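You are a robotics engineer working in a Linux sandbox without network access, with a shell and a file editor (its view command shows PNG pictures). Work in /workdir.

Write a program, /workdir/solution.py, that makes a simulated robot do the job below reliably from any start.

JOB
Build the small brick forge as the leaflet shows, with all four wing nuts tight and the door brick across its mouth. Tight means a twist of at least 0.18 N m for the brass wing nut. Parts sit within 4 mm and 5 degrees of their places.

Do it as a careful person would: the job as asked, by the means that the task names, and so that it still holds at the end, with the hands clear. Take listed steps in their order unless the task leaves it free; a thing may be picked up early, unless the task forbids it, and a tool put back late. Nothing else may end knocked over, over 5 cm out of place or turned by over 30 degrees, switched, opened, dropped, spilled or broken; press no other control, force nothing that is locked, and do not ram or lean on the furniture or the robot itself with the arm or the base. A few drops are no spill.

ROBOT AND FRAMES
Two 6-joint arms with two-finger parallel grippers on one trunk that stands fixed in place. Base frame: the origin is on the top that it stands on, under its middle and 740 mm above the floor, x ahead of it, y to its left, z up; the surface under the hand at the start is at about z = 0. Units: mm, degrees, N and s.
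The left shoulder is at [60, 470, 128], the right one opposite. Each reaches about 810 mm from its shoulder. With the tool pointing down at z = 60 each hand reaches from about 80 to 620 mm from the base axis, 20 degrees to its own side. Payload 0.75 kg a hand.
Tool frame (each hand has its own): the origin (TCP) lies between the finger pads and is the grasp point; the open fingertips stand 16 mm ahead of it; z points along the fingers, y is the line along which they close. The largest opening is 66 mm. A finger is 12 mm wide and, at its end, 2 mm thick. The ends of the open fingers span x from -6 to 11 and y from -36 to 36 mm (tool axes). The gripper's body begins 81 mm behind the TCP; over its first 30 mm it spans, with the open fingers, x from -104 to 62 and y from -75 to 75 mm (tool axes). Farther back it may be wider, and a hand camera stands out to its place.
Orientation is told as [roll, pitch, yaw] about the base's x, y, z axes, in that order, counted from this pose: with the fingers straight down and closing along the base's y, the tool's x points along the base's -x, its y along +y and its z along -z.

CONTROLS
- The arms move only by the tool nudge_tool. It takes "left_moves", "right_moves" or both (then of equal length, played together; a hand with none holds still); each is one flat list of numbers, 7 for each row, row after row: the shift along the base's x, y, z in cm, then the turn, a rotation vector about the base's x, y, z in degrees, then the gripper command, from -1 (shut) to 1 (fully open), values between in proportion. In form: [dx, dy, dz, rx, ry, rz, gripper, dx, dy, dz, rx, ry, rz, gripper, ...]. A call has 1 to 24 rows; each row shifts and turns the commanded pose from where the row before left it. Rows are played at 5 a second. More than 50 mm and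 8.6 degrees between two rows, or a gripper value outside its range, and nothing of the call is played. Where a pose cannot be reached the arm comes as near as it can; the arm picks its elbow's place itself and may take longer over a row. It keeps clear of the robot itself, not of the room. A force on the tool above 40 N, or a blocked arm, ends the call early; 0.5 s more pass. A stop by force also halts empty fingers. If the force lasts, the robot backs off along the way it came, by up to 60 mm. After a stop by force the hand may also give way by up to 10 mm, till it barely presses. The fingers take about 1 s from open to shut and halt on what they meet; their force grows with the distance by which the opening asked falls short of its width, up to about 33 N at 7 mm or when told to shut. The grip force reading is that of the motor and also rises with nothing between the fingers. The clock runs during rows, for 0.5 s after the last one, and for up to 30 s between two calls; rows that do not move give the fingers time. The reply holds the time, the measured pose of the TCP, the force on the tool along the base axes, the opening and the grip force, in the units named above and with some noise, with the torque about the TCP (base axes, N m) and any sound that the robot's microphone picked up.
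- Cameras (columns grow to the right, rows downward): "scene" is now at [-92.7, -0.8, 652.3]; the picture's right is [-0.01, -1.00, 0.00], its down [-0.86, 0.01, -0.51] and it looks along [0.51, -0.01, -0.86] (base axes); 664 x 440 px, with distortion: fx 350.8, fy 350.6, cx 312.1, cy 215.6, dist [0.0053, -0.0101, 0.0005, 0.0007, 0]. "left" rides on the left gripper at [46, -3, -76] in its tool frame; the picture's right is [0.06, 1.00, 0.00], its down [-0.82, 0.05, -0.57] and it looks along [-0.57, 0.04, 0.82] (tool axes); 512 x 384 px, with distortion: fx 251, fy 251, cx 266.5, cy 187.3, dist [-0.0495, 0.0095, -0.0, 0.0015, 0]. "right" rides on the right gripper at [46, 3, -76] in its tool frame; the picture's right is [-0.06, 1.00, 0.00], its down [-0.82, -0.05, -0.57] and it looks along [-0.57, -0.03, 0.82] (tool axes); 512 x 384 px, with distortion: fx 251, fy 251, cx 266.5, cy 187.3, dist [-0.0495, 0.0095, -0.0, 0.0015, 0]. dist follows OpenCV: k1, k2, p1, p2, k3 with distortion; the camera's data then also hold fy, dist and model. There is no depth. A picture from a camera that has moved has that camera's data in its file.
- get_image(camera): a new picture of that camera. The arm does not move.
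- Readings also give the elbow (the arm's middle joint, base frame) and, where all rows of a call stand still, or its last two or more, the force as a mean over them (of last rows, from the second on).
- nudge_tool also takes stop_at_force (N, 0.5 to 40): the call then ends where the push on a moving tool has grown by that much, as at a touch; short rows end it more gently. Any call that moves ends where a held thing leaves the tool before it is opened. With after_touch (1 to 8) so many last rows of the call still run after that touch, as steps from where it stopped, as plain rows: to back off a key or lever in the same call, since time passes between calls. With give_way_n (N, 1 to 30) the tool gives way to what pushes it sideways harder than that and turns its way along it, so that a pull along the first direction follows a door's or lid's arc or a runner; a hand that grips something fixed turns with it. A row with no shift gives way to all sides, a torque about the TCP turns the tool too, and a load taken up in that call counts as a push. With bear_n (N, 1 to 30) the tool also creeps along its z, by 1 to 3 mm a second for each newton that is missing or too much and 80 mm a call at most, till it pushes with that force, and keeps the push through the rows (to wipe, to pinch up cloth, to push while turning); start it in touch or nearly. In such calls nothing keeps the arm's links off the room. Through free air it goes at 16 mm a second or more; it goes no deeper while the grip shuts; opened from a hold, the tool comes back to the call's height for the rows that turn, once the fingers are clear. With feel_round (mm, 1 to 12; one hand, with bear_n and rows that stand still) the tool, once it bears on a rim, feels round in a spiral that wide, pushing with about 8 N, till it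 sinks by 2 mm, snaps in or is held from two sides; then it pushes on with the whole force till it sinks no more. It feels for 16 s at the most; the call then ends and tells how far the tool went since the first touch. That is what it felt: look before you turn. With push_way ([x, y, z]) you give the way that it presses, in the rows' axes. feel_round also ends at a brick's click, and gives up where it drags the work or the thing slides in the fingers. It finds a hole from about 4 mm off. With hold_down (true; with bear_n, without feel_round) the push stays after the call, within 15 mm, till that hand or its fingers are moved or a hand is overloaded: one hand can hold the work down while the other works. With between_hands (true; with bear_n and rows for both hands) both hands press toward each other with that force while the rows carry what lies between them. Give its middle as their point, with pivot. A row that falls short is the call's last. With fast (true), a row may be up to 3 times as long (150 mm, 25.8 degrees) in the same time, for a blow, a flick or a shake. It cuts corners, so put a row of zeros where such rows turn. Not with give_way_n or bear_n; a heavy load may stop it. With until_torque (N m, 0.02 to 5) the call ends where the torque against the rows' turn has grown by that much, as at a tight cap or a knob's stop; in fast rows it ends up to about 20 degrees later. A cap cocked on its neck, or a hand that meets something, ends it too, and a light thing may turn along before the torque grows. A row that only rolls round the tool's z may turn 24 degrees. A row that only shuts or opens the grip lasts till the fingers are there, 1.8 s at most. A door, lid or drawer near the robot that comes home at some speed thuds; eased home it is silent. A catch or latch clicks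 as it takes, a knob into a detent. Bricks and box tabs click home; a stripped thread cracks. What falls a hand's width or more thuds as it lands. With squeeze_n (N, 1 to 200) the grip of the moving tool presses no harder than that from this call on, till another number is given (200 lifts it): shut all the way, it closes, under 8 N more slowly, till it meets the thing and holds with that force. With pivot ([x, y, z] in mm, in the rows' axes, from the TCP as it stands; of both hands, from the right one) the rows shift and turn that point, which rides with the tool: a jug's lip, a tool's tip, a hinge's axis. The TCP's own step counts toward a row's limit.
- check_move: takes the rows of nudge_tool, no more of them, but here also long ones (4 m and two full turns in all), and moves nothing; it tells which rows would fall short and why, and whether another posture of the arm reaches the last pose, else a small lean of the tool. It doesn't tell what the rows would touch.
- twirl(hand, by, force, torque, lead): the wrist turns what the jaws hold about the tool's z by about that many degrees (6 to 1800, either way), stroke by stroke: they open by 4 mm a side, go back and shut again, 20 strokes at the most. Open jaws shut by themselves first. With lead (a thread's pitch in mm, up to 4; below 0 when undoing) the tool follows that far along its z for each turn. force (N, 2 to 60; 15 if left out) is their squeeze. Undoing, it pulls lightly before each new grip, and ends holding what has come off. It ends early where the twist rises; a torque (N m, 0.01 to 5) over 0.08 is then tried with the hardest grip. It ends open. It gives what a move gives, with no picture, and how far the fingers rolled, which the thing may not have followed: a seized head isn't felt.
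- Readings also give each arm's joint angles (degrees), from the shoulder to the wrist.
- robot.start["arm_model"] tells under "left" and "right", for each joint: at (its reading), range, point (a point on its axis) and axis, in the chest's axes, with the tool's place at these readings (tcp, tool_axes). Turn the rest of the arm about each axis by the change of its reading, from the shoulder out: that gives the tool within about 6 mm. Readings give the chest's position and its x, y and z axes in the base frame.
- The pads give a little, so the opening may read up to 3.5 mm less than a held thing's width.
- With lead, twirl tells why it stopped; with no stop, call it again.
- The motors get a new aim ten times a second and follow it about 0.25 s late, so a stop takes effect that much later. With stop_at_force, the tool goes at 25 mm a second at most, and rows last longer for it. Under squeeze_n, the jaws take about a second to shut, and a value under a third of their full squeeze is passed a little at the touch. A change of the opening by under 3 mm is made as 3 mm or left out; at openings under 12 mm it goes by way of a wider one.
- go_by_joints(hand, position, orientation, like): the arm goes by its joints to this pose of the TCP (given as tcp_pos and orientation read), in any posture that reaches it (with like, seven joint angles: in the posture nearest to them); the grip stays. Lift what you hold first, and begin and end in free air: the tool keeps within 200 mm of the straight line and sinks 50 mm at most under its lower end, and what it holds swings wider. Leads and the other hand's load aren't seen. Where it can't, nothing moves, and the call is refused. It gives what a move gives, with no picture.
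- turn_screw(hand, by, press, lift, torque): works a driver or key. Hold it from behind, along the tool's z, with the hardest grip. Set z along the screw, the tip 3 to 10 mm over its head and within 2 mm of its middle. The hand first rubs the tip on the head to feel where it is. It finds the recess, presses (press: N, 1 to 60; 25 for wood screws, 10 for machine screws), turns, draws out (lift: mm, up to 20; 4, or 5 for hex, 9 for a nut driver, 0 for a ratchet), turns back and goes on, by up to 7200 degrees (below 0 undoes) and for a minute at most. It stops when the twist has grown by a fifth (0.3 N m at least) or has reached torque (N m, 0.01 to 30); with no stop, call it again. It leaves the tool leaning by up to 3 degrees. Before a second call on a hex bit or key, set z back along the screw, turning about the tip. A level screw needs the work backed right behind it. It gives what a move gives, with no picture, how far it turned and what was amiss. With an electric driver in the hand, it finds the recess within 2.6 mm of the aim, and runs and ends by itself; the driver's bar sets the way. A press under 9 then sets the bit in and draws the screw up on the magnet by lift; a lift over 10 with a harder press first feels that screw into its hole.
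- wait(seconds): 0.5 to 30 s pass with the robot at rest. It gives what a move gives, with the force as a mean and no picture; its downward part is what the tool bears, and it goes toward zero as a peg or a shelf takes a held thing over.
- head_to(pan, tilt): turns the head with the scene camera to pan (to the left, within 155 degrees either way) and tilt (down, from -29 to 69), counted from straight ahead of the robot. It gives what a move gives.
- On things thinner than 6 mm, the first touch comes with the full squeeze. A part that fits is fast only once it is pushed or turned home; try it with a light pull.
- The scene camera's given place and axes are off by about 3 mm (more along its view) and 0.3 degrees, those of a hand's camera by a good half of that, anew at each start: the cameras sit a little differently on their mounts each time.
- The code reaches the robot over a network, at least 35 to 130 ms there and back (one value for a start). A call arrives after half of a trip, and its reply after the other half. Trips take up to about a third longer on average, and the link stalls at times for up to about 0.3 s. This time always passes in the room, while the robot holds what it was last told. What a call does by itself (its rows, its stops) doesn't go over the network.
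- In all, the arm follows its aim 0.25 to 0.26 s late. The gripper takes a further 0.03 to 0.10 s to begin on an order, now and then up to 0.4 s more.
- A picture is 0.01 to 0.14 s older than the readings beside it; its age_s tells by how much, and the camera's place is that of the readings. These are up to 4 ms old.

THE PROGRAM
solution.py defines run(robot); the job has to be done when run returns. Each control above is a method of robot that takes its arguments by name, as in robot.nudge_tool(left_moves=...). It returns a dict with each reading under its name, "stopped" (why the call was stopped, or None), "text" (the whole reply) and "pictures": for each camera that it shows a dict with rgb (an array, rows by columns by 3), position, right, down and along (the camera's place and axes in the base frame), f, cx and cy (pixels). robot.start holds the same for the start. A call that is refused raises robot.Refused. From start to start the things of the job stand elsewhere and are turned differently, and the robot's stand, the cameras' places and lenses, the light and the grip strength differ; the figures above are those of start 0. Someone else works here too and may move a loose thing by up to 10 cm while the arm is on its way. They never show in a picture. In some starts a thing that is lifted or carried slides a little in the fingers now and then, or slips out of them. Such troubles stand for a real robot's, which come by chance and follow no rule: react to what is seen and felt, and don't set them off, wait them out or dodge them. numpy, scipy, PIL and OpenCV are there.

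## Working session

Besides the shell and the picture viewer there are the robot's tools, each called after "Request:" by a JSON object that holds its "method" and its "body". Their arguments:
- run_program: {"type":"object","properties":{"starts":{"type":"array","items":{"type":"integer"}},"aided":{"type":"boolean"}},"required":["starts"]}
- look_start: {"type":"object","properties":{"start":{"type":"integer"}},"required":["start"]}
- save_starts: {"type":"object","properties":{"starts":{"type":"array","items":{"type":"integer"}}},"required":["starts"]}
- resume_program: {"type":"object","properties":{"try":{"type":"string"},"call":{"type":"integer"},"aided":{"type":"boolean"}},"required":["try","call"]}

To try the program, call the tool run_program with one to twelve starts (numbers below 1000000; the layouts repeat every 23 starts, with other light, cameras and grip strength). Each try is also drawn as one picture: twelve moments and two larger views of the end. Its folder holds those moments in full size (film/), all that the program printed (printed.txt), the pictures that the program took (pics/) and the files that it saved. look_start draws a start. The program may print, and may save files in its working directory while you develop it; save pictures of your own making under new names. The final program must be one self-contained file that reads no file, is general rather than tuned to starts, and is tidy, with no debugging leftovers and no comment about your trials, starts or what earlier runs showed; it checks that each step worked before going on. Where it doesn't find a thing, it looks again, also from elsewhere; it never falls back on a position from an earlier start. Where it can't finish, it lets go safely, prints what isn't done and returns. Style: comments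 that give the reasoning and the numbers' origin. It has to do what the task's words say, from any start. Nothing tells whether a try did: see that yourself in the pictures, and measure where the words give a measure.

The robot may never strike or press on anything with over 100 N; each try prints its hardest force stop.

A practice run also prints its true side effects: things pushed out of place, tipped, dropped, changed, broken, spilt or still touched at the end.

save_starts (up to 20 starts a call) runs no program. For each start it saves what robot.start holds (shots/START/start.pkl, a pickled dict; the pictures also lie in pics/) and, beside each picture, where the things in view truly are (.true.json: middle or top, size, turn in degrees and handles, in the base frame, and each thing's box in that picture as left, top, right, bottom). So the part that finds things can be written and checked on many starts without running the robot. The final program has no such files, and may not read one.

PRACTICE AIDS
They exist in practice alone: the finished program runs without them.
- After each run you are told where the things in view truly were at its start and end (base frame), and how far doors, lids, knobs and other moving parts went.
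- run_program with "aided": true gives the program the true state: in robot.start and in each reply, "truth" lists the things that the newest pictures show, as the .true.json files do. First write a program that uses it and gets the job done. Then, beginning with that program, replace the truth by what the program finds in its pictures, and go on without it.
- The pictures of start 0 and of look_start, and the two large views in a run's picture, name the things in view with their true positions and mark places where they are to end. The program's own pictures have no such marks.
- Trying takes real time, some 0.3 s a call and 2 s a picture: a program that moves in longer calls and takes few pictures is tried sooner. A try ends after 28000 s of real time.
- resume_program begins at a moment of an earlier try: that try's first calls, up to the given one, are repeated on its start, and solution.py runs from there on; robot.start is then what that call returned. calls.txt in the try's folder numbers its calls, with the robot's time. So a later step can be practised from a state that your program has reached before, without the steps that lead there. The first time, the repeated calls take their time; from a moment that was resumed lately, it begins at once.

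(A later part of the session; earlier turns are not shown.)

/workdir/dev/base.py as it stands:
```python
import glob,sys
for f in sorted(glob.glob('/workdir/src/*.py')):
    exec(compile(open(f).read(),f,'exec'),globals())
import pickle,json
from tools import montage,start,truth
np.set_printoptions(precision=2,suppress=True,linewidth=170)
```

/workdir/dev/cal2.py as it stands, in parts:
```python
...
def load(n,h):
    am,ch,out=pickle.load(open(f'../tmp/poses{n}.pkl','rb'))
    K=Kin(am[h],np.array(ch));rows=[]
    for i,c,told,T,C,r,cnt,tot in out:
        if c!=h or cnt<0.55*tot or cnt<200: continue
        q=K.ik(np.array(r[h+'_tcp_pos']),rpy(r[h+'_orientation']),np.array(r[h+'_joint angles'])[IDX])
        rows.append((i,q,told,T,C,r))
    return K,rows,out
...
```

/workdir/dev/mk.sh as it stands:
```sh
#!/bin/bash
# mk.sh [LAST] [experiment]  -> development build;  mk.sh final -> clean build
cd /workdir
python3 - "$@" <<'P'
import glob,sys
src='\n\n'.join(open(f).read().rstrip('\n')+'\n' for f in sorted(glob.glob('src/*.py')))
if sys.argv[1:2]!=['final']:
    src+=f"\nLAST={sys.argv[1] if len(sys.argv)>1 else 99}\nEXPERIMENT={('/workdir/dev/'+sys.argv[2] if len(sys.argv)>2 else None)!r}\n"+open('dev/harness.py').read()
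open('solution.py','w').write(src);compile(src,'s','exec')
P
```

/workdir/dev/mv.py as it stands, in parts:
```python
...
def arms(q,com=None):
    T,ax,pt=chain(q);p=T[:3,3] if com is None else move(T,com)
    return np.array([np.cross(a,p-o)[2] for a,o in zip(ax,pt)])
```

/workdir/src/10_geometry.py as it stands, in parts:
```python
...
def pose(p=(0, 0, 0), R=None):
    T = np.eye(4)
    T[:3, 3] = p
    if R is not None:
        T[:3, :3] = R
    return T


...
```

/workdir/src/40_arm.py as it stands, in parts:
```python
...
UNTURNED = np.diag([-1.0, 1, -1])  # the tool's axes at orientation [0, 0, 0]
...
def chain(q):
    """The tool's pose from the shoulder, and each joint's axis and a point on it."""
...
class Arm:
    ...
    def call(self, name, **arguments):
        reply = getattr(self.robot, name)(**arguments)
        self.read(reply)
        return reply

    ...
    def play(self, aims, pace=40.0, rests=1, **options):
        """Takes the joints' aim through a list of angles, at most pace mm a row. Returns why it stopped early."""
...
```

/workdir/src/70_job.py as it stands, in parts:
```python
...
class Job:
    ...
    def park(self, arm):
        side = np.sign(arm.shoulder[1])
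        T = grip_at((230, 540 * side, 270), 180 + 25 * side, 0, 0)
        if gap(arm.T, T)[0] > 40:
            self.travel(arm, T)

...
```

```bash
cd /workdir; cut -c1-300 runs/010_start1/notes.txt | head -20; cat > dev/t_ik.py <<'E'
from base import *
L=pickle.load(open('/workdir/runs/010_start1/log.pkl','rb'))
prev=None
for r in L:
    T,ax,pt=chain(r['q']);F=np.array(r['Fm'] or r['F']);M=np.array(r['M'])
    tau=np.array([a@(np.cross(T[:3,3]-o,F)/1000+M) for a,o in zip(ax,pt)])
    print(f"{r['tag'][:5]:5s} q3={r['q'][2]:5.1f}",'dq',(r['q']-prev).round(1) if prev is not None else '','e',(r['aim']-r['q']).round(2),'tau',tau.round(2))
    prev=r['q']
E
cd dev; python3 t_ik.py | awk 'NR<=30 || (NR>60 && NR<=90) || NR>120'
```

```text
[24 0s] resumed 0.30000000000001137 /workdir/tmp/ck/009_start1_24.pkl
[25 40s] follow 1 42  lag [ 3.6 -1.5 -1.5] at [ 226.4 -538.5  271.5] bias [-0.2  0.6 -0.7  0.  -0.1 -0.2] F [4.6, -1.2, 2.5] w 65.9
[205 282s] END [('base@[337.4 -91.4  -0. ]/0', False), ('leaflet@[ 568.2 -123.6   -0. ]/-0', False), ('holder@[424.5 315.1   0. ]/2', False), ('wall brick@[293.7  49.8  16. ]/-174', False), ('wall brick@[174.2 170.3  16. ]/-10', False), ('wall brick@[294. 354.  16.]/-144', False), ('wall brick@[129.
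goto  q3= 90.9 dq  e [ 0.19 -0.24 -0.88 -0.1  -0.28  0.1 ] tau [-0.01  0.6   2.41 -0.03  1.57  0.03]
rows  q3= 90.7 dq [ 0.2  0.9 -0.2 -0.6  0.   0.4] e [ 0.11 -0.19 -0.39 -0.16  0.14 -0.05] tau [-0.04 -0.28  0.65  0.04  0.55  0.01]
wait  q3= 90.6 dq [ 0.   0.1 -0.1  0.   0.1  0. ] e [ 0.09 -0.28 -0.31 -0.16  0.06 -0.06] tau [-0.09 -0.34  0.57  0.01  0.54 -0.01]
rows  q3= 90.6 dq [-0.2 -0.   0.   0.7 -0.1  0. ] e [-0.07 -0.56 -0.28 -0.07 -0.28 -0.06] tau [ 0.18 -0.07  0.81  0.03  0.77  0.01]
rows  q3= 90.3 dq [-0.1 -0.1 -0.4 -0.  -0.2 -0.3] e [-0.08 -1.4  -0.77  0.1  -0.09 -0.22] tau [ 0.16  1.47  1.03  0.08 -0.05  0.01]
rows  q3= 90.2 dq [-0.  -0.1 -0.1 -0.2  0.   0.3] e [-0.06 -1.43 -0.22 -0.15  0.5   0.15] tau [ 0.21  0.22 -2.14  0.2  -1.89 -0.01]
rows  q3= 90.4 dq [-0.7 -2.1  0.1 -0.2  0.1 -0.1] e [-0.18 -1.29 -0.54 -0.01 -0.1  -0.1 ] tau [ 0.1   0.63 -0.99  0.08 -0.85  0.03]
rows  q3= 90.2 dq [ 1.7  0.1 -0.2  1.2  0.2  0.2] e [ 0.08 -0.45 -0.54  0.02 -0.09 -0.05] tau [-0.06  0.2   1.01 -0.02  0.51 -0.  ]
rows  q3= 90.2 dq [-0.9 -0.   0.  -0.9 -0.3 -0.8] e [-0.12 -1.05 -0.01 -0.05 -0.77  0.06] tau [-0.02  0.06 -0.4   0.03 -0.1   0.01]
wait  q3= 90.2 dq [-0.  -0.   0.   0.  -0.1 -0. ] e [-0.11 -1.02 -0.01 -0.05 -0.69  0.06] tau [ 0.    0.22 -0.21  0.09 -0.07  0.01]
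rows  q3= 90.2 dq [-0.   0.1 -0.  -0.   0.  -0. ] e [ 0.1  -0.28 -0.26 -0.06 -0.08  0.18] tau [-0.03 -0.25  0.42  0.03  0.36  0.  ]
rows  q3= 90.4 dq [ 0.3  2.   0.3 -0.5  0.3  0.4] e [ 0.03 -0.13 -0.12 -0.   -0.   -0.19] tau [-0.1  -0.81 -0.89  0.02 -0.23 -0.  ]
rows  q3= 91.1 dq [ 0.1 -1.2  0.7  0.3 -0.9 -0.1] e [ 0.1  -1.28 -0.2   0.09 -0.12 -0.02] tau [-0.07 -0.09 -2.41 -0.18 -1.72 -0.04]
rows  q3= 89.7 dq [-0.3  0.6 -1.4 -0.1  0.7 -0.3] e [ 0.11 -0.3  -0.7  -0.35 -0.06  0.23] tau [0.09 0.51 2.4  0.12 1.22 0.04]
rows  q3= 89.3 dq [-0.   0.5 -0.4  0.2  0.2 -0. ] e [ 0.18 -0.21 -0.93  0.13  0.22  0.34] tau [ 0.01  0.64  2.6  -0.05  1.3   0.  ]
rows  q3= 90.5 dq [-0.3 -0.   1.3  0.4 -0.6 -0.4] e [ 0.04 -0.17 -0.3   0.07  0.04  0.16] tau [ 0.08 -0.92 -1.14  0.02 -0.07  0.  ]
wait  q3= 90.6 dq [-0.  0.  0. -0.  0. -0.] e [ 0.05 -0.2  -0.33  0.07  0.01  0.16] tau [ 0.1  -0.8  -1.15  0.03 -0.18  0.04]
rows  q3= 90.7 dq [ 0.1 -0.2  0.1 -0.3 -0.2  0.3] e [ 0.19 -1.47  0.07  0.01 -0.48  0.04] tau [-0.13 -0.06 -2.43  0.02 -1.57  0.04]
rows  q3= 90.2 dq [ 0.3  0.  -0.5 -0.1  0.3  0.8] e [ 0.27 -0.14 -0.89 -0.    0.23  0.05] tau [-0.12  0.49  2.12 -0.01  1.09  0.02]
rows  q3= 90.2 dq [ 0.1 -0.  -0.  -0.1  0.3 -1.1] e [ 0.17 -0.64 -0.34 -0.    0.23 -0.21] tau [-0.12 -0.08 -0.13 -0.   -0.26  0.02]
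rows  q3= 89.3 dq [-0.3 -0.  -1.   0.3 -0.3  0.9] e [ 0.1  -0.88 -0.7  -0.03 -0.33  0.4 ] tau [ 0.04  0.92  1.32 -0.08  0.62 -0.04]
rows  q3= 91.2 dq [-0.   0.4  1.9  0.1 -0.4 -0.7] e [ 0.12 -0.53  0.07 -0.09 -0.06 -0.06] tau [-0.1  -0.87 -0.91  0.01  0.05 -0.01]
goto  q3= 90.2 dq [ 0.7  0.  -1.  -0.2  0.   0.8] e [ 0.19 -1.48 -0.87 -0.03  0.23  0.33] tau [-0.17  1.82  1.37 -0.07 -0.28 -0.01]
goto  q3= 90.0 dq [-0.3 -0.1 -0.2  0.  -0.1  0.1] e [-0.19 -1.27 -0.73  0.13 -0.12  0.14] tau [-0.03  1.39  0.72 -0.07 -0.38 -0.05]
goto  q3= 88.5 dq [ 0.1 -1.8 -1.5  0.2  1.3 -0.6] e [ 0.29 -1.35 -1.01  0.    0.33 -0.1 ] tau [-0.21  1.52  0.79 -0.13 -0.51  0.04]
goto  q3= 89.2 dq [-0.7  1.4  0.7 -0.4 -0.9  0.4] e [-0.09 -0.2  -0.04 -0.15 -0.17  0.27] tau [ 0.34 -0.98 -0.79  0.23  0.17 -0.01]
goto  q3= 89.6 dq [ 0.2 -0.   0.4 -0.4 -0.1 -0. ] e [ 0.08 -0.57  0.18  0.08 -0.01 -0.47] tau [-0.4  -0.8  -1.19 -0.15 -0.63  0.04]
goto  q3= 89.5 dq [ 0.1 -0.7 -0.1  1.   0.3 -0.1] e [ 0.12 -1.59 -0.61  0.23 -0.16  0.03] tau [-0.22  1.4   0.69 -0.15 -0.47  0.02]
goto  q3= 89.9 dq [ 0.2 -0.2  0.4 -0.3  0.  -0.4] e [ 0.08 -0.54 -0.11  0.01 -0.04 -0.08] tau [-0.53 -0.59 -1.68 -0.17 -0.91  0.03]
goto  q3= 89.8 dq [-0.   0.  -0.1 -0.4 -0.1  1. ] e [ 0.24 -0.77 -0.83 -0.25 -0.26  0.3 ] tau [-0.39  0.71  1.34 -0.17  0.76 -0.02]
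goto  q3= 40.5 dq [ -0.4   9.6 -19.9  -0.    9.9  -0.4] e [-0.22 -0.51 -0.5   0.1   0.01 -0.18] tau [ 0.15  1.51  3.28  0.12  2.57 -0.  ]
rows  q3= 40.5 dq [-0.4 -0.  -0.  -0.  -0.4 -0.4] e [-0.11 -1.45 -0.83  0.05 -0.26  0.17] tau [ 0.15  1.45  0.97  0.09  0.21 -0.01]
wait  q3= 40.2 dq [ 0.   0.  -0.3  0.   0.1  0. ] e [-0.13 -1.47 -0.53  0.05 -0.34  0.15] tau [ 0.18  1.58  1.13  0.12  0.3  -0.02]
rows  q3= 40.8 dq [-0.4  1.4  0.6 -0.1 -0.3  0. ] e [-0.11 -0.24 -0.86 -0.1   0.23 -0.05] tau [0.36 0.01 1.1  0.08 1.1  0.  ]
rows  q3= 39.0 dq [ 0.2 -1.2 -1.8  0.2  0.8  0.5] e [ 0.23 -2.01  0.07 -0.09 -0.4   0.09] tau [-0.19  1.87  0.68 -0.16 -0.64  0.02]
rows  q3= 39.3 dq [ 0.7  0.1  0.3 -0.5  0.7 -0.3] e [ 0.06 -0.83  1.18 -0.13 -0.55 -0.1 ] tau [-0.1  -0.87 -0.5   0.04 -0.14 -0.05]
rows  q3= 37.8 dq [ 0.   1.8 -1.5  0.5 -1.1  0.4] e [-0.22 -0.71 -0.05  0.13 -0.34 -0.22] tau [ 0.09  0.06  0.7   0.04  0.9  -0.02]
rows  q3= 40.2 dq [-0.7 -1.5  2.4  0.3  0.1 -0.5] e [-0.23 -1.77  0.02 -0.01  0.1  -0.42] tau [ 0.07 -0.67 -3.27 -0.02 -3.36  0.07]
rows  q3= 40.5 dq [-0.   0.1  0.3 -1.   0.3  0. ] e [ 0.09 -0.22 -0.46 -0.2   0.16  0.16] tau [-0.03 -0.66 -0.23  0.02  0.04 -0.06]
wait  q3= 40.4 dq [ 0.   0.1 -0.   0.   0.1  0. ] e [ 0.08 -0.29 -0.42 -0.21  0.08  0.15] tau [ 0.   -0.01  0.82  0.04  0.82 -0.02]
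rows  q3= 41.6 dq [ 0.5 -0.3  1.2  0.1 -0.4 -0.1] e [ 0.11 -1.46 -0.76  0.    0.32 -0.19] tau [-0.14 -0.93 -3.14 -0.11 -2.73  0.03]
rows  q3= 40.1 dq [ 0.   0.5 -1.5  0.6  0.   0.7] e [ 0.02 -0.32 -0.82 -0.05  0.03 -0.06] tau [-0.12  0.66  1.78 -0.11  1.72  0.02]
rows  q3= 40.5 dq [-0.  -1.2  0.5  0.1  0.8 -1.3] e [ 0.04 -1.8  -0.08  0.29  0.24 -0.21] tau [ 0.1  -0.71 -3.15 -0.02 -3.22  0.07]
rows  q3= 39.6 dq [-0.3  1.6 -1.  -0.7 -0.7  1.2] e [-0.19 -0.31 -0.93  0.02  0.13 -0.03] tau [ 0.16  0.98  2.57  0.1   2.18 -0.02]
rows  q3= 39.9 dq [-0.2 -0.2  0.3  1.4 -0.1 -0.1] e [-0.09 -1.08  0.21  0.   -0.06  0.09] tau [ 0.04 -0.21 -0.27 -0.05 -0.26 -0.01]
rows  q3= 40.3 dq [-0.1 -0.2  0.4 -0.1  0.3 -0.8] e [-0.07 -1.7  -0.4  -0.06 -0.03 -0.03] tau [ 0.06 -0.2  -2.31 -0.03 -2.43  0.03]
wait  q3= 40.1 dq [-0.   0.  -0.2 -0.   0.2 -0. ] e [-0.03 -1.73 -0.2  -0.05 -0.2   0.02] tau [ 0.09  0.07 -1.71 -0.03 -2.01  0.06]
rows  q3= 40.6 dq [ 0.5 -0.1  0.5 -0.8 -0.6 -0.2] e [ 0.13 -0.5  -0.73 -0.    0.05 -0.25] tau [-0.12 -1.19 -1.87 -0.01 -1.18 -0.02]
rows  q3= 40.6 dq [ 0.  -0.  -0.   0.3 -0.7  0. ] e [-0.08 -1.13 -1.48  0.17  0.14  0.3 ] tau [ 0.06  0.61 -0.32 -0.04 -0.65  0.01]
rows  q3= 40.1 dq [-0.2  0.7 -0.5  0.   0.4  0.5] e [-0.13  0.23 -1.72  0.07  0.85  0.27] tau [ 0.07  0.81  1.78  0.06  1.47 -0.02]
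rows  q3= 38.6 dq [ 0.3 -1.6 -1.5  0.1 -0.1  0. ] e [ 0.22 -1.74 -0.87  0.06 -0.07 -0.13] tau [-0.09  1.12 -0.24 -0.1  -0.9   0.05]
rows  q3= 41.3 dq [-0.7  0.9  2.7 -0.8  0.6 -0.1] e [-0.   -0.16 -0.43  0.07  0.38  0.19] tau [ 0.18 -1.17 -0.88  0.09 -0.31 -0.04]
goto  q3= 40.7 dq [ 0.3  0.1 -0.6  0.4 -0.   0. ] e [ 0.13 -1.42 -0.87  0.31  0.11 -0.09] tau [-0.24  1.39  1.04 -0.16  0.17  0.04]
goto  q3= 40.5 dq [ 0.5 -0.3 -0.1  0.   0.6  0.1] e [ 0.09 -1.97 -0.25  0.21  0.11 -0.26] tau [-0.09  0.17 -1.79 -0.09 -2.28  0.03]
goto  q3= 40.4 dq [ 0.2 -0.  -0.1 -0.3 -0.1  0.1] e [ 0.15 -0.98 -0.63 -0.02 -0.27 -0.1 ] tau [ 0.25  0.24  0.37  0.17  0.39 -0.04]
goto  q3= 40.1 dq [-0.9 -0.7 -0.4 -0.1  0.   0.4] e [-0.13 -1.8  -0.62  0.08 -0.04  0.16] tau [ 0.09  0.65 -0.94  0.06 -1.45 -0.03]
goto  q3= 40.0 dq [ 0.5  0.4 -0.1  0.3 -0.1  0.7] e [ 0.13 -0.4  -0.43  0.11 -0.03 -0.12] tau [-0.2   1.22  2.7  -0.14  2.14  0.01]
goto  q3= 40.2 dq [ 0.   0.   0.2 -0.2 -0.6 -1.3] e [ 0.14 -1.17 -0.12  0.08 -0.3  -0.  ] tau [ 0.07 -0.97 -1.96  0.08 -1.47 -0.01]
goto  q3= 39.9 dq [-0.   1.8 -0.2  1.   1.1  0.2] e [-0.15 -0.46  0.12  0.04 -0.13 -0.04] tau [ 0.09 -1.   -0.35 -0.03  0.15  0.03]
goto  q3= 39.9 dq [ 0.3  0.1 -0.1 -0.5 -0.4 -0.2] e [ 0.12 -1.88 -0.29  0.04 -0.57  0.02] tau [ 0.02  1.27  0.58  0.06 -0.12 -0.02]
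goto  q3= 23.6 dq [ 0.   4.5 -7.5 -0.4  2.9  0.1] e [-0.07 -1.62  0.44  0.   -1.02  0.04] tau [ 0.34  0.38  0.11  0.16 -0.06 -0.03]
rows  q3= 22.8 dq [-0.   0.3 -0.7  1.   0.6 -0. ] e [-0.37 -1.39  0.86  0.36 -0.7  -0.03] tau [ 0.07 -0.47 -0.65 -0.01 -0.6   0.02]
wait  q3= 23.2 dq [-0.  -0.2  0.4 -0.  -0.2 -0. ] e [-0.36 -1.21  0.48  0.36 -0.5  -0.02] tau [-0.03 -0.8  -1.09 -0.07 -0.99  0.03]
rows  q3= 22.8 dq [-0.1  0.4 -0.4 -0.9 -1.  -0.2] e [-0.07 -0.14 -0.73 -0.33  0.09 -0.15] tau [ 0.16 -0.5   0.26  0.09  0.88 -0.04]
rows  q3= 26.4 dq [ 0.  -1.5  3.6 -0.1 -0.9  0.4] e [-0.15 -1.04 -1.78  0.07  0.76  0.23] tau [ 0.13  0.79 -0.12  0.09 -0.85 -0.03]
rows  q3= 22.1 dq [-0.   2.1 -4.4 -0.5  0.6 -0.7] e [ 0.1  -1.4   1.19 -0.26 -0.98 -0.21] tau [-0.04 -0.54 -0.31  0.04  0.04 -0.  ]
rows  q3= 23.4 dq [-0.  -0.6  1.4  0.  -0.3  0.3] e [-0.13 -0.9   0.74  0.16 -0.37  0.04] tau [-0.05 -0.77 -0.42 -0.04 -0.1  -0.04]
rows  q3= 23.2 dq [ 0.1 -1.  -0.2 -0.   0.6 -0.7] e [-0.13 -1.78 -0.62  0.23  0.1  -0.03] tau [ 0.03  0.69 -0.77 -0.04 -1.8   0.04]
rows  q3= 22.9 dq [-0.  -0.9 -0.3  0.  -0.1  0.9] e [-0.05 -2.77  1.3   0.08 -1.33  0.21] tau [-0.09  0.87 -0.53  0.02 -1.46 -0.02]
wait  q3= 23.1 dq [-0.  -0.1  0.2  0.  -0.1 -0. ] e [-0.02 -2.62  1.11  0.08 -1.19  0.24] tau [-0.04  0.47 -0.85  0.01 -1.62 -0.05]
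rows  q3= 26.2 dq [ 0.7  0.3  3.1  0.2 -1.6  0.3] e [ 0.11 -0.22 -1.02  0.18  0.35  0.13] tau [-0.03  0.85  1.8  -0.07  1.82  0.02]
rows  q3= 26.2 dq [-0.7 -0.6 -0.   0.   0.6  0.1] e [-0.04 -1.53 -1.4   0.36  0.59  0.26] tau [ 0.09  0.94 -0.59  0.02 -1.65 -0.01]
rows  q3= 24.0 dq [-0.   1.  -2.2  0.3 -0.   0.6] e [-0.18  0.02 -0.94  0.16  0.31 -0.03] tau [ 0.21 -0.73 -0.06  0.    0.51  0.04]
rows  q3= 23.7 dq [ 0.2  1.1 -0.3 -0.3  1.  -1.8] e [ 0.1  -0.14 -0.5  -0.09  0.26 -0.3 ] tau [-0.15 -0.83 -0.18  0.01  0.31 -0.04]
rows  q3= 24.5 dq [-0.3 -0.2  0.9  0.4 -0.3  1.1] e [-0.15 -0.45 -0.08  0.27 -0.01  0.25] tau [ 0.1  -0.29  0.32 -0.05  0.63  0.03]
rows  q3= 22.8 dq [ 0.1 -1.8 -1.7 -0.6 -0.4 -0.2] e [-0.07 -1.49 -0.54  0.06  0.22 -0.14] tau [ 0.07  0.27 -0.87  0.11 -1.57  0.01]
wait  q3= 22.6 dq [-0.   0.1 -0.3 -0.   0.2 -0. ] e [-0.06 -1.58 -0.29  0.06  0.05 -0.12] tau [ 0.    0.13 -0.82  0.05 -1.37 -0.04]
rows  q3= 24.0 dq [-1.1 -0.7  1.4  0.2 -0.3 -0.1] e [-0.14 -1.68 -0.5   0.25  0.36 -0.11] tau [ 0.01  0.61 -0.53 -0.06 -1.35  0.05]
rows  q3= 25.6 dq [0.1 2.4 1.6 0.8 0.3 0.3] e [ 0.22  0.75 -2.67  0.18  1.12  0.18] tau [-0.07 -0.15  0.72 -0.09  1.24  0.05]
rows  q3= 25.6 dq [ 0.8 -0.7  0.1 -0.7 -0.4 -0.1] e [ 0.09 -0.79 -2.79  0.13  0.79  0.39] tau [-0.04  1.28  0.1   0.01 -0.78 -0.03]
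rows  q3= 26.0 dq [ 0.5  0.3  0.3  0.2 -0.3 -0.1] e [ 0.17  0.82 -2.36  0.31  0.74 -0.26] tau [-0.25 -0.59  0.23 -0.15  0.87  0.04]
rows  q3= 26.0 dq [-0.5 -0.7  0.   0.2  1.6  0. ] e [ 0.01 -1.72 -1.04  0.03  0.19  0.14] tau [ 0.    1.63  0.18 -0.02 -1.09  0.03]
goto  q3= 22.2 dq [ 0.3  1.3 -3.8 -0.3  0.7 -0.2] e [ 0.02 -2.51  0.66  0.12 -0.97 -0.19] tau [-0.08  0.81 -0.73  0.   -1.73 -0.03]
goto  q3= 24.7 dq [ 0.  -2.4  2.5  0.  -1.3  0. ] e [ 0.14 -1.47 -0.84 -0.43 -0.03 -0.19] tau [-0.21  1.68  1.09 -0.05  0.19  0.01]
goto  q3= 26.9 dq [ 0.1  0.8  2.2 -0.2 -1.2 -0. ] e [ 0.19  0.54 -1.71  0.19  0.78  0.18] tau [-0.23 -0.72 -0.41 -0.16  0.03  0.02]
goto  q3= 26.8 dq [-0.6  0.4 -0.   0.2  0.1  0. ] e [-0.11  0.03 -1.65  0.06  1.05  0.13] tau [0.3  0.48 0.76 0.03 0.62 0.02]
goto  q3= 24.0 dq [ 0.4  0.  -2.9 -0.2  1.4 -0.1] e [ 0.   -2.27  0.17  0.21 -0.3   0.16] tau [ 0.23  0.74 -0.64  0.12 -1.59 -0.04]
goto  q3= 23.0 dq [-0.   0.4 -1.   0.6  0.4  1.3] e [-0.01 -1.93  0.16 -0.08 -0.37 -0.06] tau [-0.17 -0.21 -1.21 -0.1  -1.65  0.01]
goto  q3= 25.5 dq [-0.4 -1.   2.5  0.1 -1.  -1.3] e [-0.06 -2.07 -0.59 -0.09  0.13 -0.36] tau [ 0.27  1.38  0.37  0.03 -0.63  0.03]
goto  q3= 23.8 dq [ 0.1 -0.1 -1.7 -1.6  0.5 -0.8] e [ 0.18 -1.97 -0.13 -0.09 -0.12  0.11] tau [ 0.31  0.36 -1.32  0.15 -2.24 -0.  ]
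goto  q3= 18.1 dq [ 0.1  4.4 -5.6  0.6  0.9  1. ] e [ 0.11 -1.24  0.85  0.46 -0.91  0.23] tau [-0.02 -0.33 -0.27 -0.06 -0.12  0.02]
rows  q3= 19.0 dq [-0.   1.6  0.9  0.7 -1.2 -0.1] e [ 0.01 -1.06 -0.33  0.15 -0.06 -0.15] tau [ 0.   -0.1   0.11 -0.05  0.32  0.03]
wait  q3= 18.6 dq [ 0.   0.2 -0.4 -0.   0.3  0. ] e [ 0.01 -1.31  0.07  0.15 -0.33 -0.15] tau [-0.09 -0.46 -0.72 -0.08 -0.75  0.04]
rows  q3= 20.2 dq [-0.5 -0.7  1.6  0.7 -1.1  0.1] e [-0.04 -1.2  -1.33 -0.1   0.52  0.04] tau [ 0.19  1.17  0.51 -0.03 -0.22  0.01]
rows  q3= 22.2 dq [ 0.5 -0.6  2.  -1.1 -0.  -0.5] e [ 0.11 -0.2  -1.42 -0.1   0.55 -0.19] tau [-0.18  0.42  0.97 -0.04  1.08  0.01]
rows  q3= 15.9 dq [ 0.5  1.2 -6.3 -0.1  1.3 -0.3] e [ 0.12 -3.21  2.38  0.26 -1.43  0.16] tau [ 0.05  1.14  0.06 -0.08 -0.89  0.05]
rows  q3= 21.1 dq [-0.  -2.6  5.2 -0.4 -0.6  1.6] e [-0.   -0.06 -2.    0.15  0.74  0.32] tau [0.09 0.68 0.57 0.08 0.27 0.  ]
rows  q3= 20.4 dq [-0.8  0.2 -0.7  0.4 -0.2 -0.5] e [-0.09 -0.68 -1.9   0.38  0.63 -0.17] tau [-0.06  1.02  0.71 -0.11  0.24  0.05]
rows  q3= 19.3 dq [-0.   0.4 -1.2 -0.   0.4 -0. ] e [ 0.09 -1.07 -0.92  0.13  0.18  0.27] tau [-0.07  0.4  -0.24 -0.06 -0.71  0.04]
wait  q3= 19.5 dq [-0.  -0.1  0.3  0.1 -0.1  0. ] e [ 0.12 -0.93 -1.18  0.01  0.3   0.25] tau [-0.09  0.03 -0.68 -0.08 -1.12  0.01]
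rows  q3= 18.8 dq [ 0.1  0.4 -0.7 -0.1  1.1  0. ] e [ 0.14 -1.73  1.17  0.09 -0.94  0.31] tau [-0.   -0.3  -0.27  0.01 -0.15 -0.04]
rows  q3= 20.2 dq [ 0.2 -0.7  1.4 -0.2 -0.7  0.1] e [ 0.28 -0.57 -1.06 -0.19  0.14  0.44] tau [-0.07 -0.04  0.12  0.07  0.27 -0.04]
rows  q3= 13.5 dq [ 0.2  0.9 -6.7 -0.   2.8 -0.3] e [ 0.19 -3.47  5.73 -0.   -2.99  0.17] tau [0.01 0.2  0.31 0.01 0.37 0.02]
rows  q3= 19.2 dq [-0.3  1.6  5.7  0.6 -2.6  0.8] e [-0.17 -1.62 -0.34  0.24 -0.    0.01] tau [ 0.17  0.31 -0.71  0.   -1.37  0.02]
rows  q3= 16.0 dq [ 0.7 -1.7 -3.2 -1.2  1.1 -0.3] e [ 0.11 -3.33  2.96 -0.02 -1.69  0.01] tau [ 0.02  0.82  0.21  0.05 -0.33 -0.  ]
rows  q3= 18.3 dq [-0.   1.3  2.2  1.2 -1.1  0.3] e [ 0.04 -1.35  0.32  0.02 -0.34 -0.05] tau [-0.03  0.35  0.78 -0.04  1.06  0.  ]
wait  q3= 18.4 dq [ 0.   0.   0.2  0.  -0.1  0. ] e [ 0.02 -1.36  0.14  0.02 -0.25 -0.07] tau [-0.05 -0.7  -0.9  -0.05 -0.86  0.01]
rows  q3= 22.8 dq [ 0.  -2.2  4.4  0.  -0.5 -0.2] e [ 0.25 -1.13 -0.08 -0.15 -0.01 -0.25] tau [-0.2   1.03  1.37 -0.12  1.19  0.03]
rows  q3= 16.8 dq [ 0.1  2.7 -6.1  0.7  1.1  0.2] e [-0.16 -2.72  1.57 -0.08 -0.89  0.02] tau [ 0.05  0.9   0.17 -0.03 -0.46  0.01]
rows  q3= 16.1 dq [ 0.1 -2.2 -0.7 -1.2  0.2 -0.4] e [-0.   -2.67  1.95 -0.14 -1.03 -0.35] tau [-0.06  1.34  0.6   0.06 -0.17 -0.  ]
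rows  q3= 20.6 dq [-0.1 -1.1  4.6  0.7 -2.3 -0.2] e [-0.32 -1.02 -1.24  0.36  0.49 -0.28] tau [ 0.1   0.64  0.14 -0.02 -0.35  0.04]
rows  q3= 19.9 dq [-0.1  0.3 -0.7  0.6  1.2  0.5] e [-0.26 -0.49 -1.16 -0.03  0.6  -0.26] tau [ 0.02  0.47  0.55 -0.09  0.43  0.02]
goto  q3= 20.5 dq [-0.6  2.5  0.5 -1.  -0.5 -0.7] e [-0.08 -0.1  -1.14 -0.19  0.29 -0.27] tau [ 0.41  0.9   1.72  0.19  1.98 -0.  ]
goto  q3= 17.2 dq [ 1.   0.3 -3.3 -0.8  1.7 -0.5] e [ 0.1  -2.85  1.88 -0.17 -0.88 -0.03] tau [-0.32  0.5  -0.95 -0.06 -2.09  0.  ]
goto  q3= 16.0 dq [-1.1 -0.5 -1.2  1.2  0.7 -0.3] e [-0.11 -1.86  2.17  0.17 -1.41 -0.08] tau [ 0.31 -0.31  0.34  0.06  0.85  0.1 ]
goto  q3= 19.4 dq [ 0.2 -2.5  3.5 -0.  -2.3  1.6] e [ 0.09 -2.01 -0.52  0.25 -0.34  0.15] tau [ 0.22  2.33  1.09  0.07 -0.23  0.01]
goto  q3= 19.8 dq [-0.  -0.7  0.4  0.3 -0.6 -0.7] e [ 0.02 -0.86 -0.99 -0.07  0.27 -0.06] tau [-0.31  0.1  -0.37 -0.16 -0.66  0.06]
goto  q3= 20.5 dq [-0.2  1.7  0.7 -0.7  0.5 -0.6] e [-0.22  0.32 -1.39  0.01  0.94 -0.11] tau [ 0.28 -0.86 -0.65  0.11 -0.31 -0.02]
goto  q3= 18.7 dq [-0.   1.6 -1.9  0.8  1.   0.2] e [ 0.18 -0.46  0.2   0.11 -0.51  0.01] tau [-0.09 -1.73 -0.8  -0.11  0.2   0.01]
goto  q3= 19.3 dq [ 0.1 -0.6  0.7 -0.9 -1.  -0.2] e [ 0.13 -1.95 -0.74 -0.08  0.04 -0.16] tau [-0.32  2.    0.79 -0.04 -0.45 -0.04]
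```

```bash
cd /workdir; cat > dev/e1.py <<'E'
def experiment(job):
    w=job.world;arm=w.arms[1];rng=np.random.default_rng(1);log=[]
    def rec(tag):
        r=arm.reply;log.append(dict(tag=tag,aim=arm.aim.copy(),q=arm.q.copy(),F=r['right_contact_force'],Fm=r.get('right_mean force'),M=r['right_wrist_torque'],text=r['text'] if 'reach' in r['text'] else '',t=r['time_s'],ja=r['right_joint angles']))
    def goto(q):
        arm.aim=np.array(q,float);T=pose(arm.shoulder)@chain(arm.aim)[0]
        arm.call("go_by_joints", hand=arm.side, position=T[:3, 3].tolist(), like=arm.reply[arm.side + "_joint angles"],orientation=Rotation.from_matrix(T[:3, :3] @ UNTURNED).as_euler("xyz", degrees=True).tolist())
        arm.adrift=False;rec('goto')
    job.park(arm)
    q0=np.array([10,38,22,0,118,0.]);goto(q0)
    for k in range(12): arm.play([],rests=3);rec('zero')
    for k in range(4): arm.call('wait',seconds=1);rec('wait')
    for k in range(8): goto(q0)
    for k in range(12): arm.play([q0+[0,0,0,0,0,0.01*(k%2)]],rests=3);rec('tiny')
    for k in range(12): arm.play([q0+[0,0,0,0,0,5*(k%2)]],rests=3);rec('roll')
    for k in range(24): arm.play([q0+np.array([0,-.2,.4,0,-.2,0])*k],rests=3);rec('sweep')
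    for k in range(6): arm.play([q0+np.array([0,-10,20,0,-10,0])],rests=0);arm.play([q0],rests=3);rec('back')
    pickle.dump(log,open('log.pkl','wb'))
E
dev/mk.sh 99 e1.py
```

```text
(no output)
```

Request:
{"method": "resume_program", "body": {"try": "009_start1", "call": 24}}

```text
start 1: the program ran to its end; ended at 149 s after 86 calls; force stops 0; side effects: none; picture: runs/011_start1/film.png
truly, at the start (base frame, mm): forge base middle [313.0, -90.0, 74.0], turned -90.0 degrees; wall brick middle [292.0, 51.0, 16.0], turned -84.0 degrees; wall brick middle [173.0, 172.0, 16.0], turned -100.0 degrees; wall brick middle [128.0, -27.0, 16.0], turned -153.0 degrees; wall brick middle [293.0, 355.0, 16.0], turned 126.0 degrees; short brick middle [492.0, 8.0, 16.0], turned 36.0 degrees; roof brick middle [62.0, -184.0, 16.0], turned -156.0 degrees; clamp strap middle [265.0, -434.0, 15.0], turned -8.0 degrees; short brick middle [485.0, 214.0, 16.0], turned -145.0 degrees; roof brick middle [585.0, -432.0, 16.0], turned -19.0 degrees; clamp strap middle [257.0, -490.0, 15.0], turned -8.0 degrees; burner brick middle [368.0, -300.0, 28.0], turned -141.0 degrees; gas burner middle [421.0, 131.0, 74.0], turned -130.0 degrees; door brick middle [497.0, -162.0, 37.0], turned 90.0 degrees; brass wing nut middle [397.0, -540.0, 5.0], turned 104.0 degrees; brass wing nut middle [407.0, -640.0, 5.0], turned -79.0 degrees
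truly, at the end (base frame, mm): forge base middle [313.0, -90.0, 74.0], turned -90.0 degrees; wall brick middle [292.0, 51.0, 16.0], turned -84.0 degrees; wall brick middle [173.0, 172.0, 16.0], turned -100.0 degrees; wall brick middle [128.0, -27.0, 16.0], turned -153.0 degrees; wall brick middle [293.0, 355.0, 16.0], turned 126.0 degrees; short brick middle [492.0, 8.0, 16.0], turned 36.0 degrees; roof brick middle [62.0, -184.0, 16.0], turned -156.0 degrees; clamp strap middle [265.0, -434.0, 15.0], turned -8.0 degrees; short brick middle [485.0, 214.0, 16.0], turned -145.0 degrees; roof brick middle [585.0, -432.0, 16.0], turned -19.0 degrees; clamp strap middle [257.0, -490.0, 15.0], turned -8.0 degrees; burner brick middle [368.0, -300.0, 28.0], turned -141.0 degrees; gas burner middle [421.0, 131.0, 74.0], turned -130.0 degrees; door brick middle [497.0, -162.0, 37.0], turned 90.0 degrees; brass wing nut middle [397.0, -540.0, 5.0], turned 104.0 degrees; brass wing nut middle [407.0, -640.0, 5.0], turned -79.0 degrees
calls 110 time 148.7 cpu 1 done 0 troubles 0
```

```bash
cd /workdir/dev; sed -i 's/010_start1/011_start1/' t_ik.py; python3 t_ik.py
```

```text
goto  q3= 22.7 dq  e [ 0.1  -1.05 -0.66 -0.   -0.28 -0.2 ] tau [-0.06 -0.59 -0.97 -0.05 -0.95  0.06]
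zero  q3= 22.3 dq [-0.   0.5 -0.4 -0.  -0.4 -0. ] e [ 0.11 -1.55 -0.29  0.    0.14 -0.19] tau [ 0.01 -0.52 -2.07 -0.06 -2.71  0.03]
zero  q3= 22.7 dq [ 0.  -0.   0.4  0.  -0.   0. ] e [ 0.1  -1.54 -0.71 -0.    0.16 -0.2 ] tau [-0.14 -0.7  -2.2  -0.11 -2.74  0.  ]
zero  q3= 22.8 dq [-0.  -0.   0.1  0.1 -0.   0. ] e [ 0.14 -1.5  -0.77 -0.11  0.17 -0.21] tau [ 0.   -0.66 -2.11 -0.04 -2.65  0.04]
zero  q3= 22.6 dq [ 0.   0.1 -0.2  0.   0.1  0. ] e [ 0.14 -1.59 -0.56 -0.11  0.05 -0.21] tau [ 0.   -0.44 -1.85 -0.03 -2.43  0.  ]
zero  q3= 22.6 dq [ 0. -0.  0.  0.  0.  0.] e [ 0.13 -1.57 -0.58 -0.11  0.05 -0.23] tau [ 0.   -0.46 -1.8  -0.05 -2.34  0.03]
zero  q3= 22.7 dq [ 0.  -0.1  0.1 -0.  -0.  -0.1] e [ 0.11 -1.5  -0.65 -0.11  0.06 -0.14] tau [-0.04 -0.45 -1.73 -0.07 -2.24  0.03]
zero  q3= 22.4 dq [ 0.   0.1 -0.2  0.   0.1  0. ] e [ 0.11 -1.59 -0.44 -0.11 -0.06 -0.14] tau [-0.1  -0.36 -1.55 -0.09 -2.04 -0.01]
zero  q3= 23.0 dq [ 0.  -0.3  0.6 -0.  -0.4  0. ] e [ 0.11 -1.27 -1.04 -0.11  0.31 -0.14] tau [-0.   -0.3  -1.52 -0.03 -2.03  0.02]
zero  q3= 22.8 dq [ 0.   0.1 -0.2  0.   0.1  0. ] e [ 0.1  -1.37 -0.81 -0.11  0.17 -0.15] tau [-0.02 -0.23 -1.4  -0.02 -1.91  0.02]
zero  q3= 22.8 dq [-0.  0. -0.  0.  0. -0.] e [ 0.13 -1.37 -0.78 -0.11  0.15 -0.12] tau [-0.07 -0.27 -1.34 -0.06 -1.79  0.01]
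zero  q3= 22.6 dq [ 0.   0.1 -0.2  0.   0.1  0. ] e [ 0.13 -1.46 -0.57 -0.11  0.03 -0.12] tau [-0.05 -0.16 -1.2  -0.07 -1.68  0.04]
zero  q3= 22.5 dq [ 0.   0.  -0.1  0.   0.   0. ] e [ 0.13 -1.46 -0.52 -0.11 -0.02 -0.12] tau [-0.06 -0.19 -1.2  -0.06 -1.66  0.03]
wait  q3= 23.2 dq [ 0.  -0.4  0.7 -0.  -0.4  0. ] e [ 0.1  -1.05 -1.2  -0.11  0.36 -0.15] tau [-0.06 -0.02 -1.01 -0.04 -1.47  0.02]
wait  q3= 23.1 dq [ 0.   0.  -0.1  0.   0.   0. ] e [ 0.1  -1.06 -1.15 -0.11  0.31 -0.15] tau [-0.   -0.08 -1.03 -0.01 -1.47 -0.04]
wait  q3= 23.1 dq [ 0.   0.  -0.1  0.   0.   0. ] e [ 0.1  -1.07 -1.09 -0.11  0.26 -0.16] tau [-0.13 -0.06 -0.92 -0.05 -1.33  0.03]
wait  q3= 22.2 dq [ 0.   0.5 -0.9  0.   0.5  0. ] e [ 0.08 -1.55 -0.15 -0.11 -0.19 -0.17] tau [ 0.04  0.09 -0.79 -0.02 -1.28 -0.02]
goto  q3= 22.8 dq [ 0.  -0.3  0.6 -0.  -0.4  0. ] e [ 0.08 -1.22 -0.77 -0.11  0.18 -0.17] tau [-0.01  0.12 -0.66 -0.01 -1.07  0.01]
goto  q3= 22.7 dq [ 0.   0.  -0.1  0.   0.1  0. ] e [ 0.08 -1.26 -0.66 -0.11  0.12 -0.17] tau [ 0.13  0.2  -0.64  0.02 -1.11 -0.01]
goto  q3= 22.5 dq [ 0.   0.1 -0.1  0.   0.1  0. ] e [ 0.07 -1.32 -0.53 -0.11  0.05 -0.18] tau [ 0.26 -0.14 -0.9   0.07 -1.25  0.02]
goto  q3= 22.4 dq [ 0.   0.  -0.1  0.   0.1  0. ] e [ 0.07 -1.37 -0.42 -0.11 -0.01 -0.18] tau [-0.11  0.33 -0.6  -0.09 -1.16  0.01]
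goto  q3= 22.6 dq [ 0.  -0.1  0.2 -0.  -0.1  0. ] e [ 0.07 -1.28 -0.58 -0.11  0.06 -0.18] tau [-0.54  0.41 -0.44 -0.21 -0.98  0.02]
goto  q3= 22.5 dq [ 0.   0.  -0.1  0.   0.1  0. ] e [ 0.07 -1.33 -0.47 -0.11 -0.   -0.18] tau [-0.18  0.08 -0.65 -0.1  -1.05 -0.01]
goto  q3= 22.4 dq [-0. -0. -0.  0.  0. -0.] e [ 0.08 -1.32 -0.44 -0.11 -0.04 -0.18] tau [ 0.12 -0.08 -0.71  0.07 -1.02  0.02]
goto  q3= 22.3 dq [ 0.   0.  -0.1  0.   0.1  0. ] e [ 0.08 -1.37 -0.33 -0.11 -0.1  -0.18] tau [ 0.05  0.06 -0.61 -0.   -0.98  0.  ]
tiny  q3= 22.8 dq [ 0.  -0.3  0.5 -0.  -0.3  0. ] e [ 0.08 -1.08 -0.83 -0.11  0.21 -0.18] tau [-0.01  0.09 -0.6  -0.04 -0.98 -0.02]
tiny  q3= 22.7 dq [ 0.   0.  -0.1  0.   0.1  0. ] e [ 0.08 -1.12 -0.72 -0.11  0.15 -0.17] tau [-0.12  0.24 -0.46 -0.01 -0.88  0.02]
tiny  q3= 22.6 dq [ 0.   0.  -0.1  0.   0.1  0. ] e [ 0.08 -1.17 -0.62 -0.11  0.09 -0.18] tau [-0.13  0.13 -0.54 -0.06 -0.93  0.01]
tiny  q3= 23.0 dq [ 0.  -0.2  0.4 -0.  -0.2  0. ] e [ 0.05 -0.95 -1.02 -0.11  0.28 -0.2 ] tau [-0.1   0.15 -0.46 -0.08 -0.81  0.02]
tiny  q3= 22.9 dq [ 0.   0.  -0.1  0.   0.1  0. ] e [ 0.05 -1.   -0.92 -0.11  0.22 -0.21] tau [-0.11 -0.08 -0.58 -0.04 -0.83  0.03]
tiny  q3= 23.0 dq [ 0. -0.  0. -0. -0.  0.] e [ 0.04 -0.96 -0.97 -0.11  0.23 -0.2 ] tau [ 0.04  0.24 -0.4  -0.   -0.8   0.01]
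tiny  q3= 22.9 dq [-0.   0.  -0.1 -0.  -0.  -0. ] e [ 0.05 -0.97 -0.89 -0.11  0.26 -0.2 ] tau [-0.09 -0.07 -0.57 -0.09 -0.8   0.03]
tiny  q3= 23.2 dq [ 0.  -0.2  0.3 -0.  -0.1  0. ] e [ 0.04 -0.81 -1.19 -0.11  0.4  -0.2 ] tau [ 0.06  0.07 -0.45  0.04 -0.7   0.  ]
tiny  q3= 23.0 dq [-0.   0.1 -0.2  0.   0.1 -0. ] e [ 0.07 -0.87 -1.04 -0.11  0.31 -0.18] tau [-0.11  0.15 -0.27 -0.06 -0.51  0.04]
tiny  q3= 23.1 dq [ 0. -0.  0. -0. -0.  0.] e [ 0.07 -0.83 -1.09 -0.11  0.32 -0.18] tau [-0.15 -0.12 -0.44 -0.05 -0.56  0.02]
tiny  q3= 22.1 dq [ 0.   0.5 -1.   0.   0.5  0. ] e [ 0.06 -1.31 -0.11 -0.11 -0.18 -0.19] tau [-0.13  0.12 -0.47 -0.06 -0.83  0.02]
tiny  q3= 22.2 dq [ 0.  -0.   0.1 -0.  -0.   0. ] e [ 0.06 -1.27 -0.17 -0.11 -0.16 -0.18] tau [-0.06  0.04 -0.52 -0.01 -0.85  0.  ]
roll  q3= 22.0 dq [-0.   0.1 -0.2  0.   0.1 -0. ] e [ 0.07 -1.35  0.03 -0.11 -0.28 -0.18] tau [-0.1  -0.06 -0.53 -0.06 -0.75 -0.02]
roll  q3= 20.5 dq [ 0.   0.7 -1.4 -0.   0.7  4.8] e [ 0.07 -2.05  1.48 -0.07 -1.02  0.03] tau [ 0.14 -0.29 -0.82 -0.03 -1.04  0.03]
roll  q3= 20.2 dq [ 0.   0.3 -0.4 -0.1  0.4 -4.6] e [ 0.04 -2.4   1.84 -0.   -1.44 -0.36] tau [-0.18  0.25 -0.15 -0.12 -0.5   0.06]
roll  q3= 20.3 dq [-0.  -0.   0.2  0.1 -0.2  4.4] e [ 0.07 -2.39  1.66 -0.11 -1.26  0.22] tau [ 0.03  0.82  0.41 -0.05 -0.04  0.03]
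roll  q3= 21.8 dq [-0.  -0.8  1.4 -0.1 -0.8 -4.6] e [ 0.08 -1.59  0.23  0.   -0.44 -0.22] tau [-0.15  0.98  0.68 -0.14  0.24  0.07]
roll  q3= 21.6 dq [ 0.1 -0.2 -0.2 -0.   0.1  4.6] e [ 0.02 -1.41  0.42  0.05 -0.51  0.14] tau [ 0.08 -0.27 -0.62 -0.05 -0.69  0.05]
roll  q3= 22.5 dq [ 0.  -0.1  0.9 -0.1 -0.4 -4.6] e [ 0.01 -1.26 -0.51  0.11 -0.13 -0.24] tau [-0.19 -0.07 -0.43 -0.12 -0.63  0.04]
roll  q3= 22.6 dq [ 0.  -0.2  0.1 -0.  -0.1  4.5] e [-0.03 -1.06 -0.65  0.14 -0.    0.24] tau [ 0.05  1.06  0.79 -0.05  0.32  0.01]
roll  q3= 20.3 dq [-0.   1.1 -2.3  0.   1.1 -4.6] e [-0.02 -2.13  1.67  0.12 -1.14 -0.17] tau [-0.12 -0.29 -0.55  0.   -0.59 -0.  ]
roll  q3= 21.2 dq [-0.  -0.4  0.9  0.1 -0.5  5. ] e [-0.01 -1.7   0.77  0.04 -0.68 -0.19] tau [-0.03 -0.37 -0.79 -0.1  -0.9  -0.  ]
roll  q3= 21.8 dq [-0.  -0.3  0.6 -0.1 -0.3 -5. ] e [-0.01 -1.37  0.16  0.12 -0.39 -0.16] tau [ 0.01  0.25 -0.02  0.08 -0.24 -0.02]
roll  q3= 22.8 dq [-0.  -0.7  1.   0.  -0.6  4.8] e [-0.   -0.71 -0.85  0.07  0.25  0.03] tau [-0.06 -0.1  -0.34 -0.08 -0.41  0.03]
sweep q3= 24.9 dq [-0.  -0.7  2.   0.1 -0.9 -4.9] e [ 0.    0.04 -2.88  0.    1.15 -0.1 ] tau [ 0.1  -0.36 -0.6  -0.07 -0.59  0.05]
sweep q3= 24.8 dq [-0.   0.  -0.1 -0.   0.  -0. ] e [ 0.01 -0.17 -2.37  0.    0.94 -0.09] tau [ 0.02  1.22  1.09 -0.01  0.67  0.01]
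sweep q3= 25.1 dq [ 0.  -0.2  0.3 -0.  -0.2  0. ] e [-0.01 -0.17 -2.27  0.    0.94 -0.11] tau [-0.01  0.96  0.87 -0.08  0.52  0.02]
sweep q3= 24.9 dq [ 0.   0.1 -0.2 -0.   0.1 -0. ] e [-0.01 -0.45 -1.69  0.    0.64 -0.11] tau [ 0.09  1.01  0.86 -0.03  0.48  0.02]
sweep q3= 25.5 dq [ 0.  -0.3  0.6 -0.  -0.3  0. ] e [-0.02 -0.34 -1.88  0.    0.72 -0.12] tau [ 0.09  0.53  0.13 -0.04 -0.21  0.03]
sweep q3= 25.8 dq [ 0.  -0.2  0.4 -0.  -0.3 -0. ] e [-0.02 -0.34 -1.84  0.    0.77 -0.12] tau [ 0.03  0.5   0.16 -0.06 -0.15 -0.02]
sweep q3= 26.3 dq [-0.  -0.2  0.5  0.  -0.3 -0. ] e [-0.01 -0.3  -1.94  0.    0.84 -0.11] tau [-0.01 -0.41 -1.03 -0.06 -1.08  0.03]
sweep q3= 26.3 dq [ 0.   0.  -0.1 -0.   0.  -0. ] e [-0.01 -0.53 -1.46  0.    0.59 -0.11] tau [-0.1  -0.58 -1.14 -0.08 -1.11  0.04]
sweep q3= 26.4 dq [ 0.  -0.1  0.1 -0.  -0.1  0. ] e [-0.01 -0.67 -1.18  0.    0.45 -0.11] tau [-0.02 -0.47 -1.04 -0.06 -1.04  0.01]
sweep q3= 26.4 dq [0. 0. 0. 0. 0. 0.] e [-0.01 -0.87 -0.78  0.    0.25 -0.11] tau [-0.09 -0.27 -0.89 -0.07 -0.98  0.02]
sweep q3= 27.0 dq [ 0.  -0.3  0.6 -0.  -0.3  0. ] e [-0.01 -0.79 -1.    0.    0.39 -0.11] tau [ 0.14 -1.14 -2.03  0.02 -1.91  0.03]
sweep q3= 27.0 dq [0. 0. 0. 0. 0. 0.] e [-0.01 -0.99 -0.6   0.    0.19 -0.11] tau [-0.11 -1.01 -1.84 -0.08 -1.74  0.04]
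sweep q3= 27.1 dq [ 0.  -0.1  0.1 -0.  -0.1  0. ] e [-0.02 -1.13 -0.31  0.    0.04 -0.12] tau [-0.05 -0.97 -1.74 -0.03 -1.65  0.02]
sweep q3= 28.1 dq [-0.  -0.4  1.   0.  -0.6 -0.1] e [-0.01 -0.91 -0.9   0.    0.41 -0.01] tau [ 0.06 -1.12 -2.21 -0.01 -2.11  0.06]
sweep q3= 28.1 dq [-0. -0.  0.  0. -0. -0.] e [ 0.   -1.1  -0.51 -0.    0.21  0.  ] tau [-0.03 -1.07 -2.24 -0.04 -2.19  0.07]
sweep q3= 29.5 dq [ 0.  -0.4  1.4 -0.  -0.7  0. ] e [-0.02 -0.86 -1.53  0.    0.69 -0.02] tau [ 0.1  -1.26 -2.89  0.01 -2.86  0.02]
sweep q3= 29.6 dq [ 0. -0.  0. -0. -0.  0.] e [-0.02 -1.03 -1.16  0.    0.49 -0.02] tau [-0.07 -1.25 -2.76 -0.04 -2.7   0.02]
sweep q3= 30.2 dq [-0.  -0.2  0.7  0.  -0.4 -0. ] e [ 0.   -1.04 -1.43 -0.    0.66  0.  ] tau [-0.   -1.29 -3.1  -0.03 -3.08  0.02]
sweep q3= 30.2 dq [ 0. -0. -0. -0.  0.  0.] e [ 0.   -1.23 -0.99 -0.    0.43  0.  ] tau [ 0.03 -1.2  -2.96 -0.01 -2.98 -0.03]
sweep q3= 30.2 dq [ 0. -0.  0. -0. -0.  0.] e [-0.   -1.4  -0.62  0.    0.23 -0.  ] tau [-0.15 -1.03 -2.72 -0.09 -2.78  0.02]
sweep q3= 31.2 dq [ 0.  -0.4  0.9 -0.  -0.6  0. ] e [-0.03 -1.25 -1.15  0.    0.6  -0.03] tau [-0.01 -1.25 -3.27 -0.04 -3.29 -0.02]
sweep q3= 31.1 dq [ 0. -0. -0. -0.  0.  0.] e [-0.03 -1.45 -0.72  0.    0.37 -0.03] tau [ 0.09 -1.19 -3.05 -0.   -3.05 -0.  ]
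sweep q3= 31.7 dq [ 0.  -0.2  0.6  0.  -0.3  0. ] e [-0.03 -1.46 -0.9   0.    0.46 -0.03] tau [-0.03 -1.27 -3.33 -0.03 -3.31 -0.  ]
sweep q3= 32.5 dq [-0.  -0.4  0.8  0.  -0.3 -0. ] e [-0.01 -1.31 -1.31 -0.    0.61 -0.01] tau [-0.13 -1.45 -3.58 -0.07 -3.45 -0.01]
back  q3= 24.6 dq [ 0.   3.5 -7.9 -0.   3.7  0. ] e [-0.04 -0.2  -2.59  0.    1.49 -0.04] tau [-0.01  0.38  0.23 -0.01  0.11  0.03]
back  q3= 23.4 dq [ 0.   0.9 -1.2  0.   0.6  0. ] e [-0.04 -1.05 -1.42  0.    0.87 -0.04] tau [-0.03  0.06 -0.41 -0.02 -0.6   0.03]
back  q3= 22.0 dq [ 0.   0.7 -1.4  0.   0.9  0. ] e [-0.07 -1.77 -0.03  0.   -0.01 -0.07] tau [-0.21  0.39  0.13 -0.01 -0.06 -0.03]
back  q3= 24.0 dq [ 0.  -0.7  1.9  0.  -1.   0. ] e [-0.11 -1.1  -1.95 -0.    0.95 -0.11] tau [ 0.1   0.25 -0.17  0.09 -0.37 -0.03]
back  q3= 22.7 dq [ 0.   0.4 -1.3 -0.   0.6  0. ] e [-0.11 -1.51 -0.67  0.    0.38 -0.11] tau [ 0.18  0.03 -0.37  0.1  -0.52 -0.08]
back  q3= 22.6 dq [-0.   0.1 -0.1  0.   0.2 -0. ] e [-0.1  -1.6  -0.56 -0.    0.16 -0.1 ] tau [ 0.13  0.18 -0.31  0.09 -0.55 -0.03]
```

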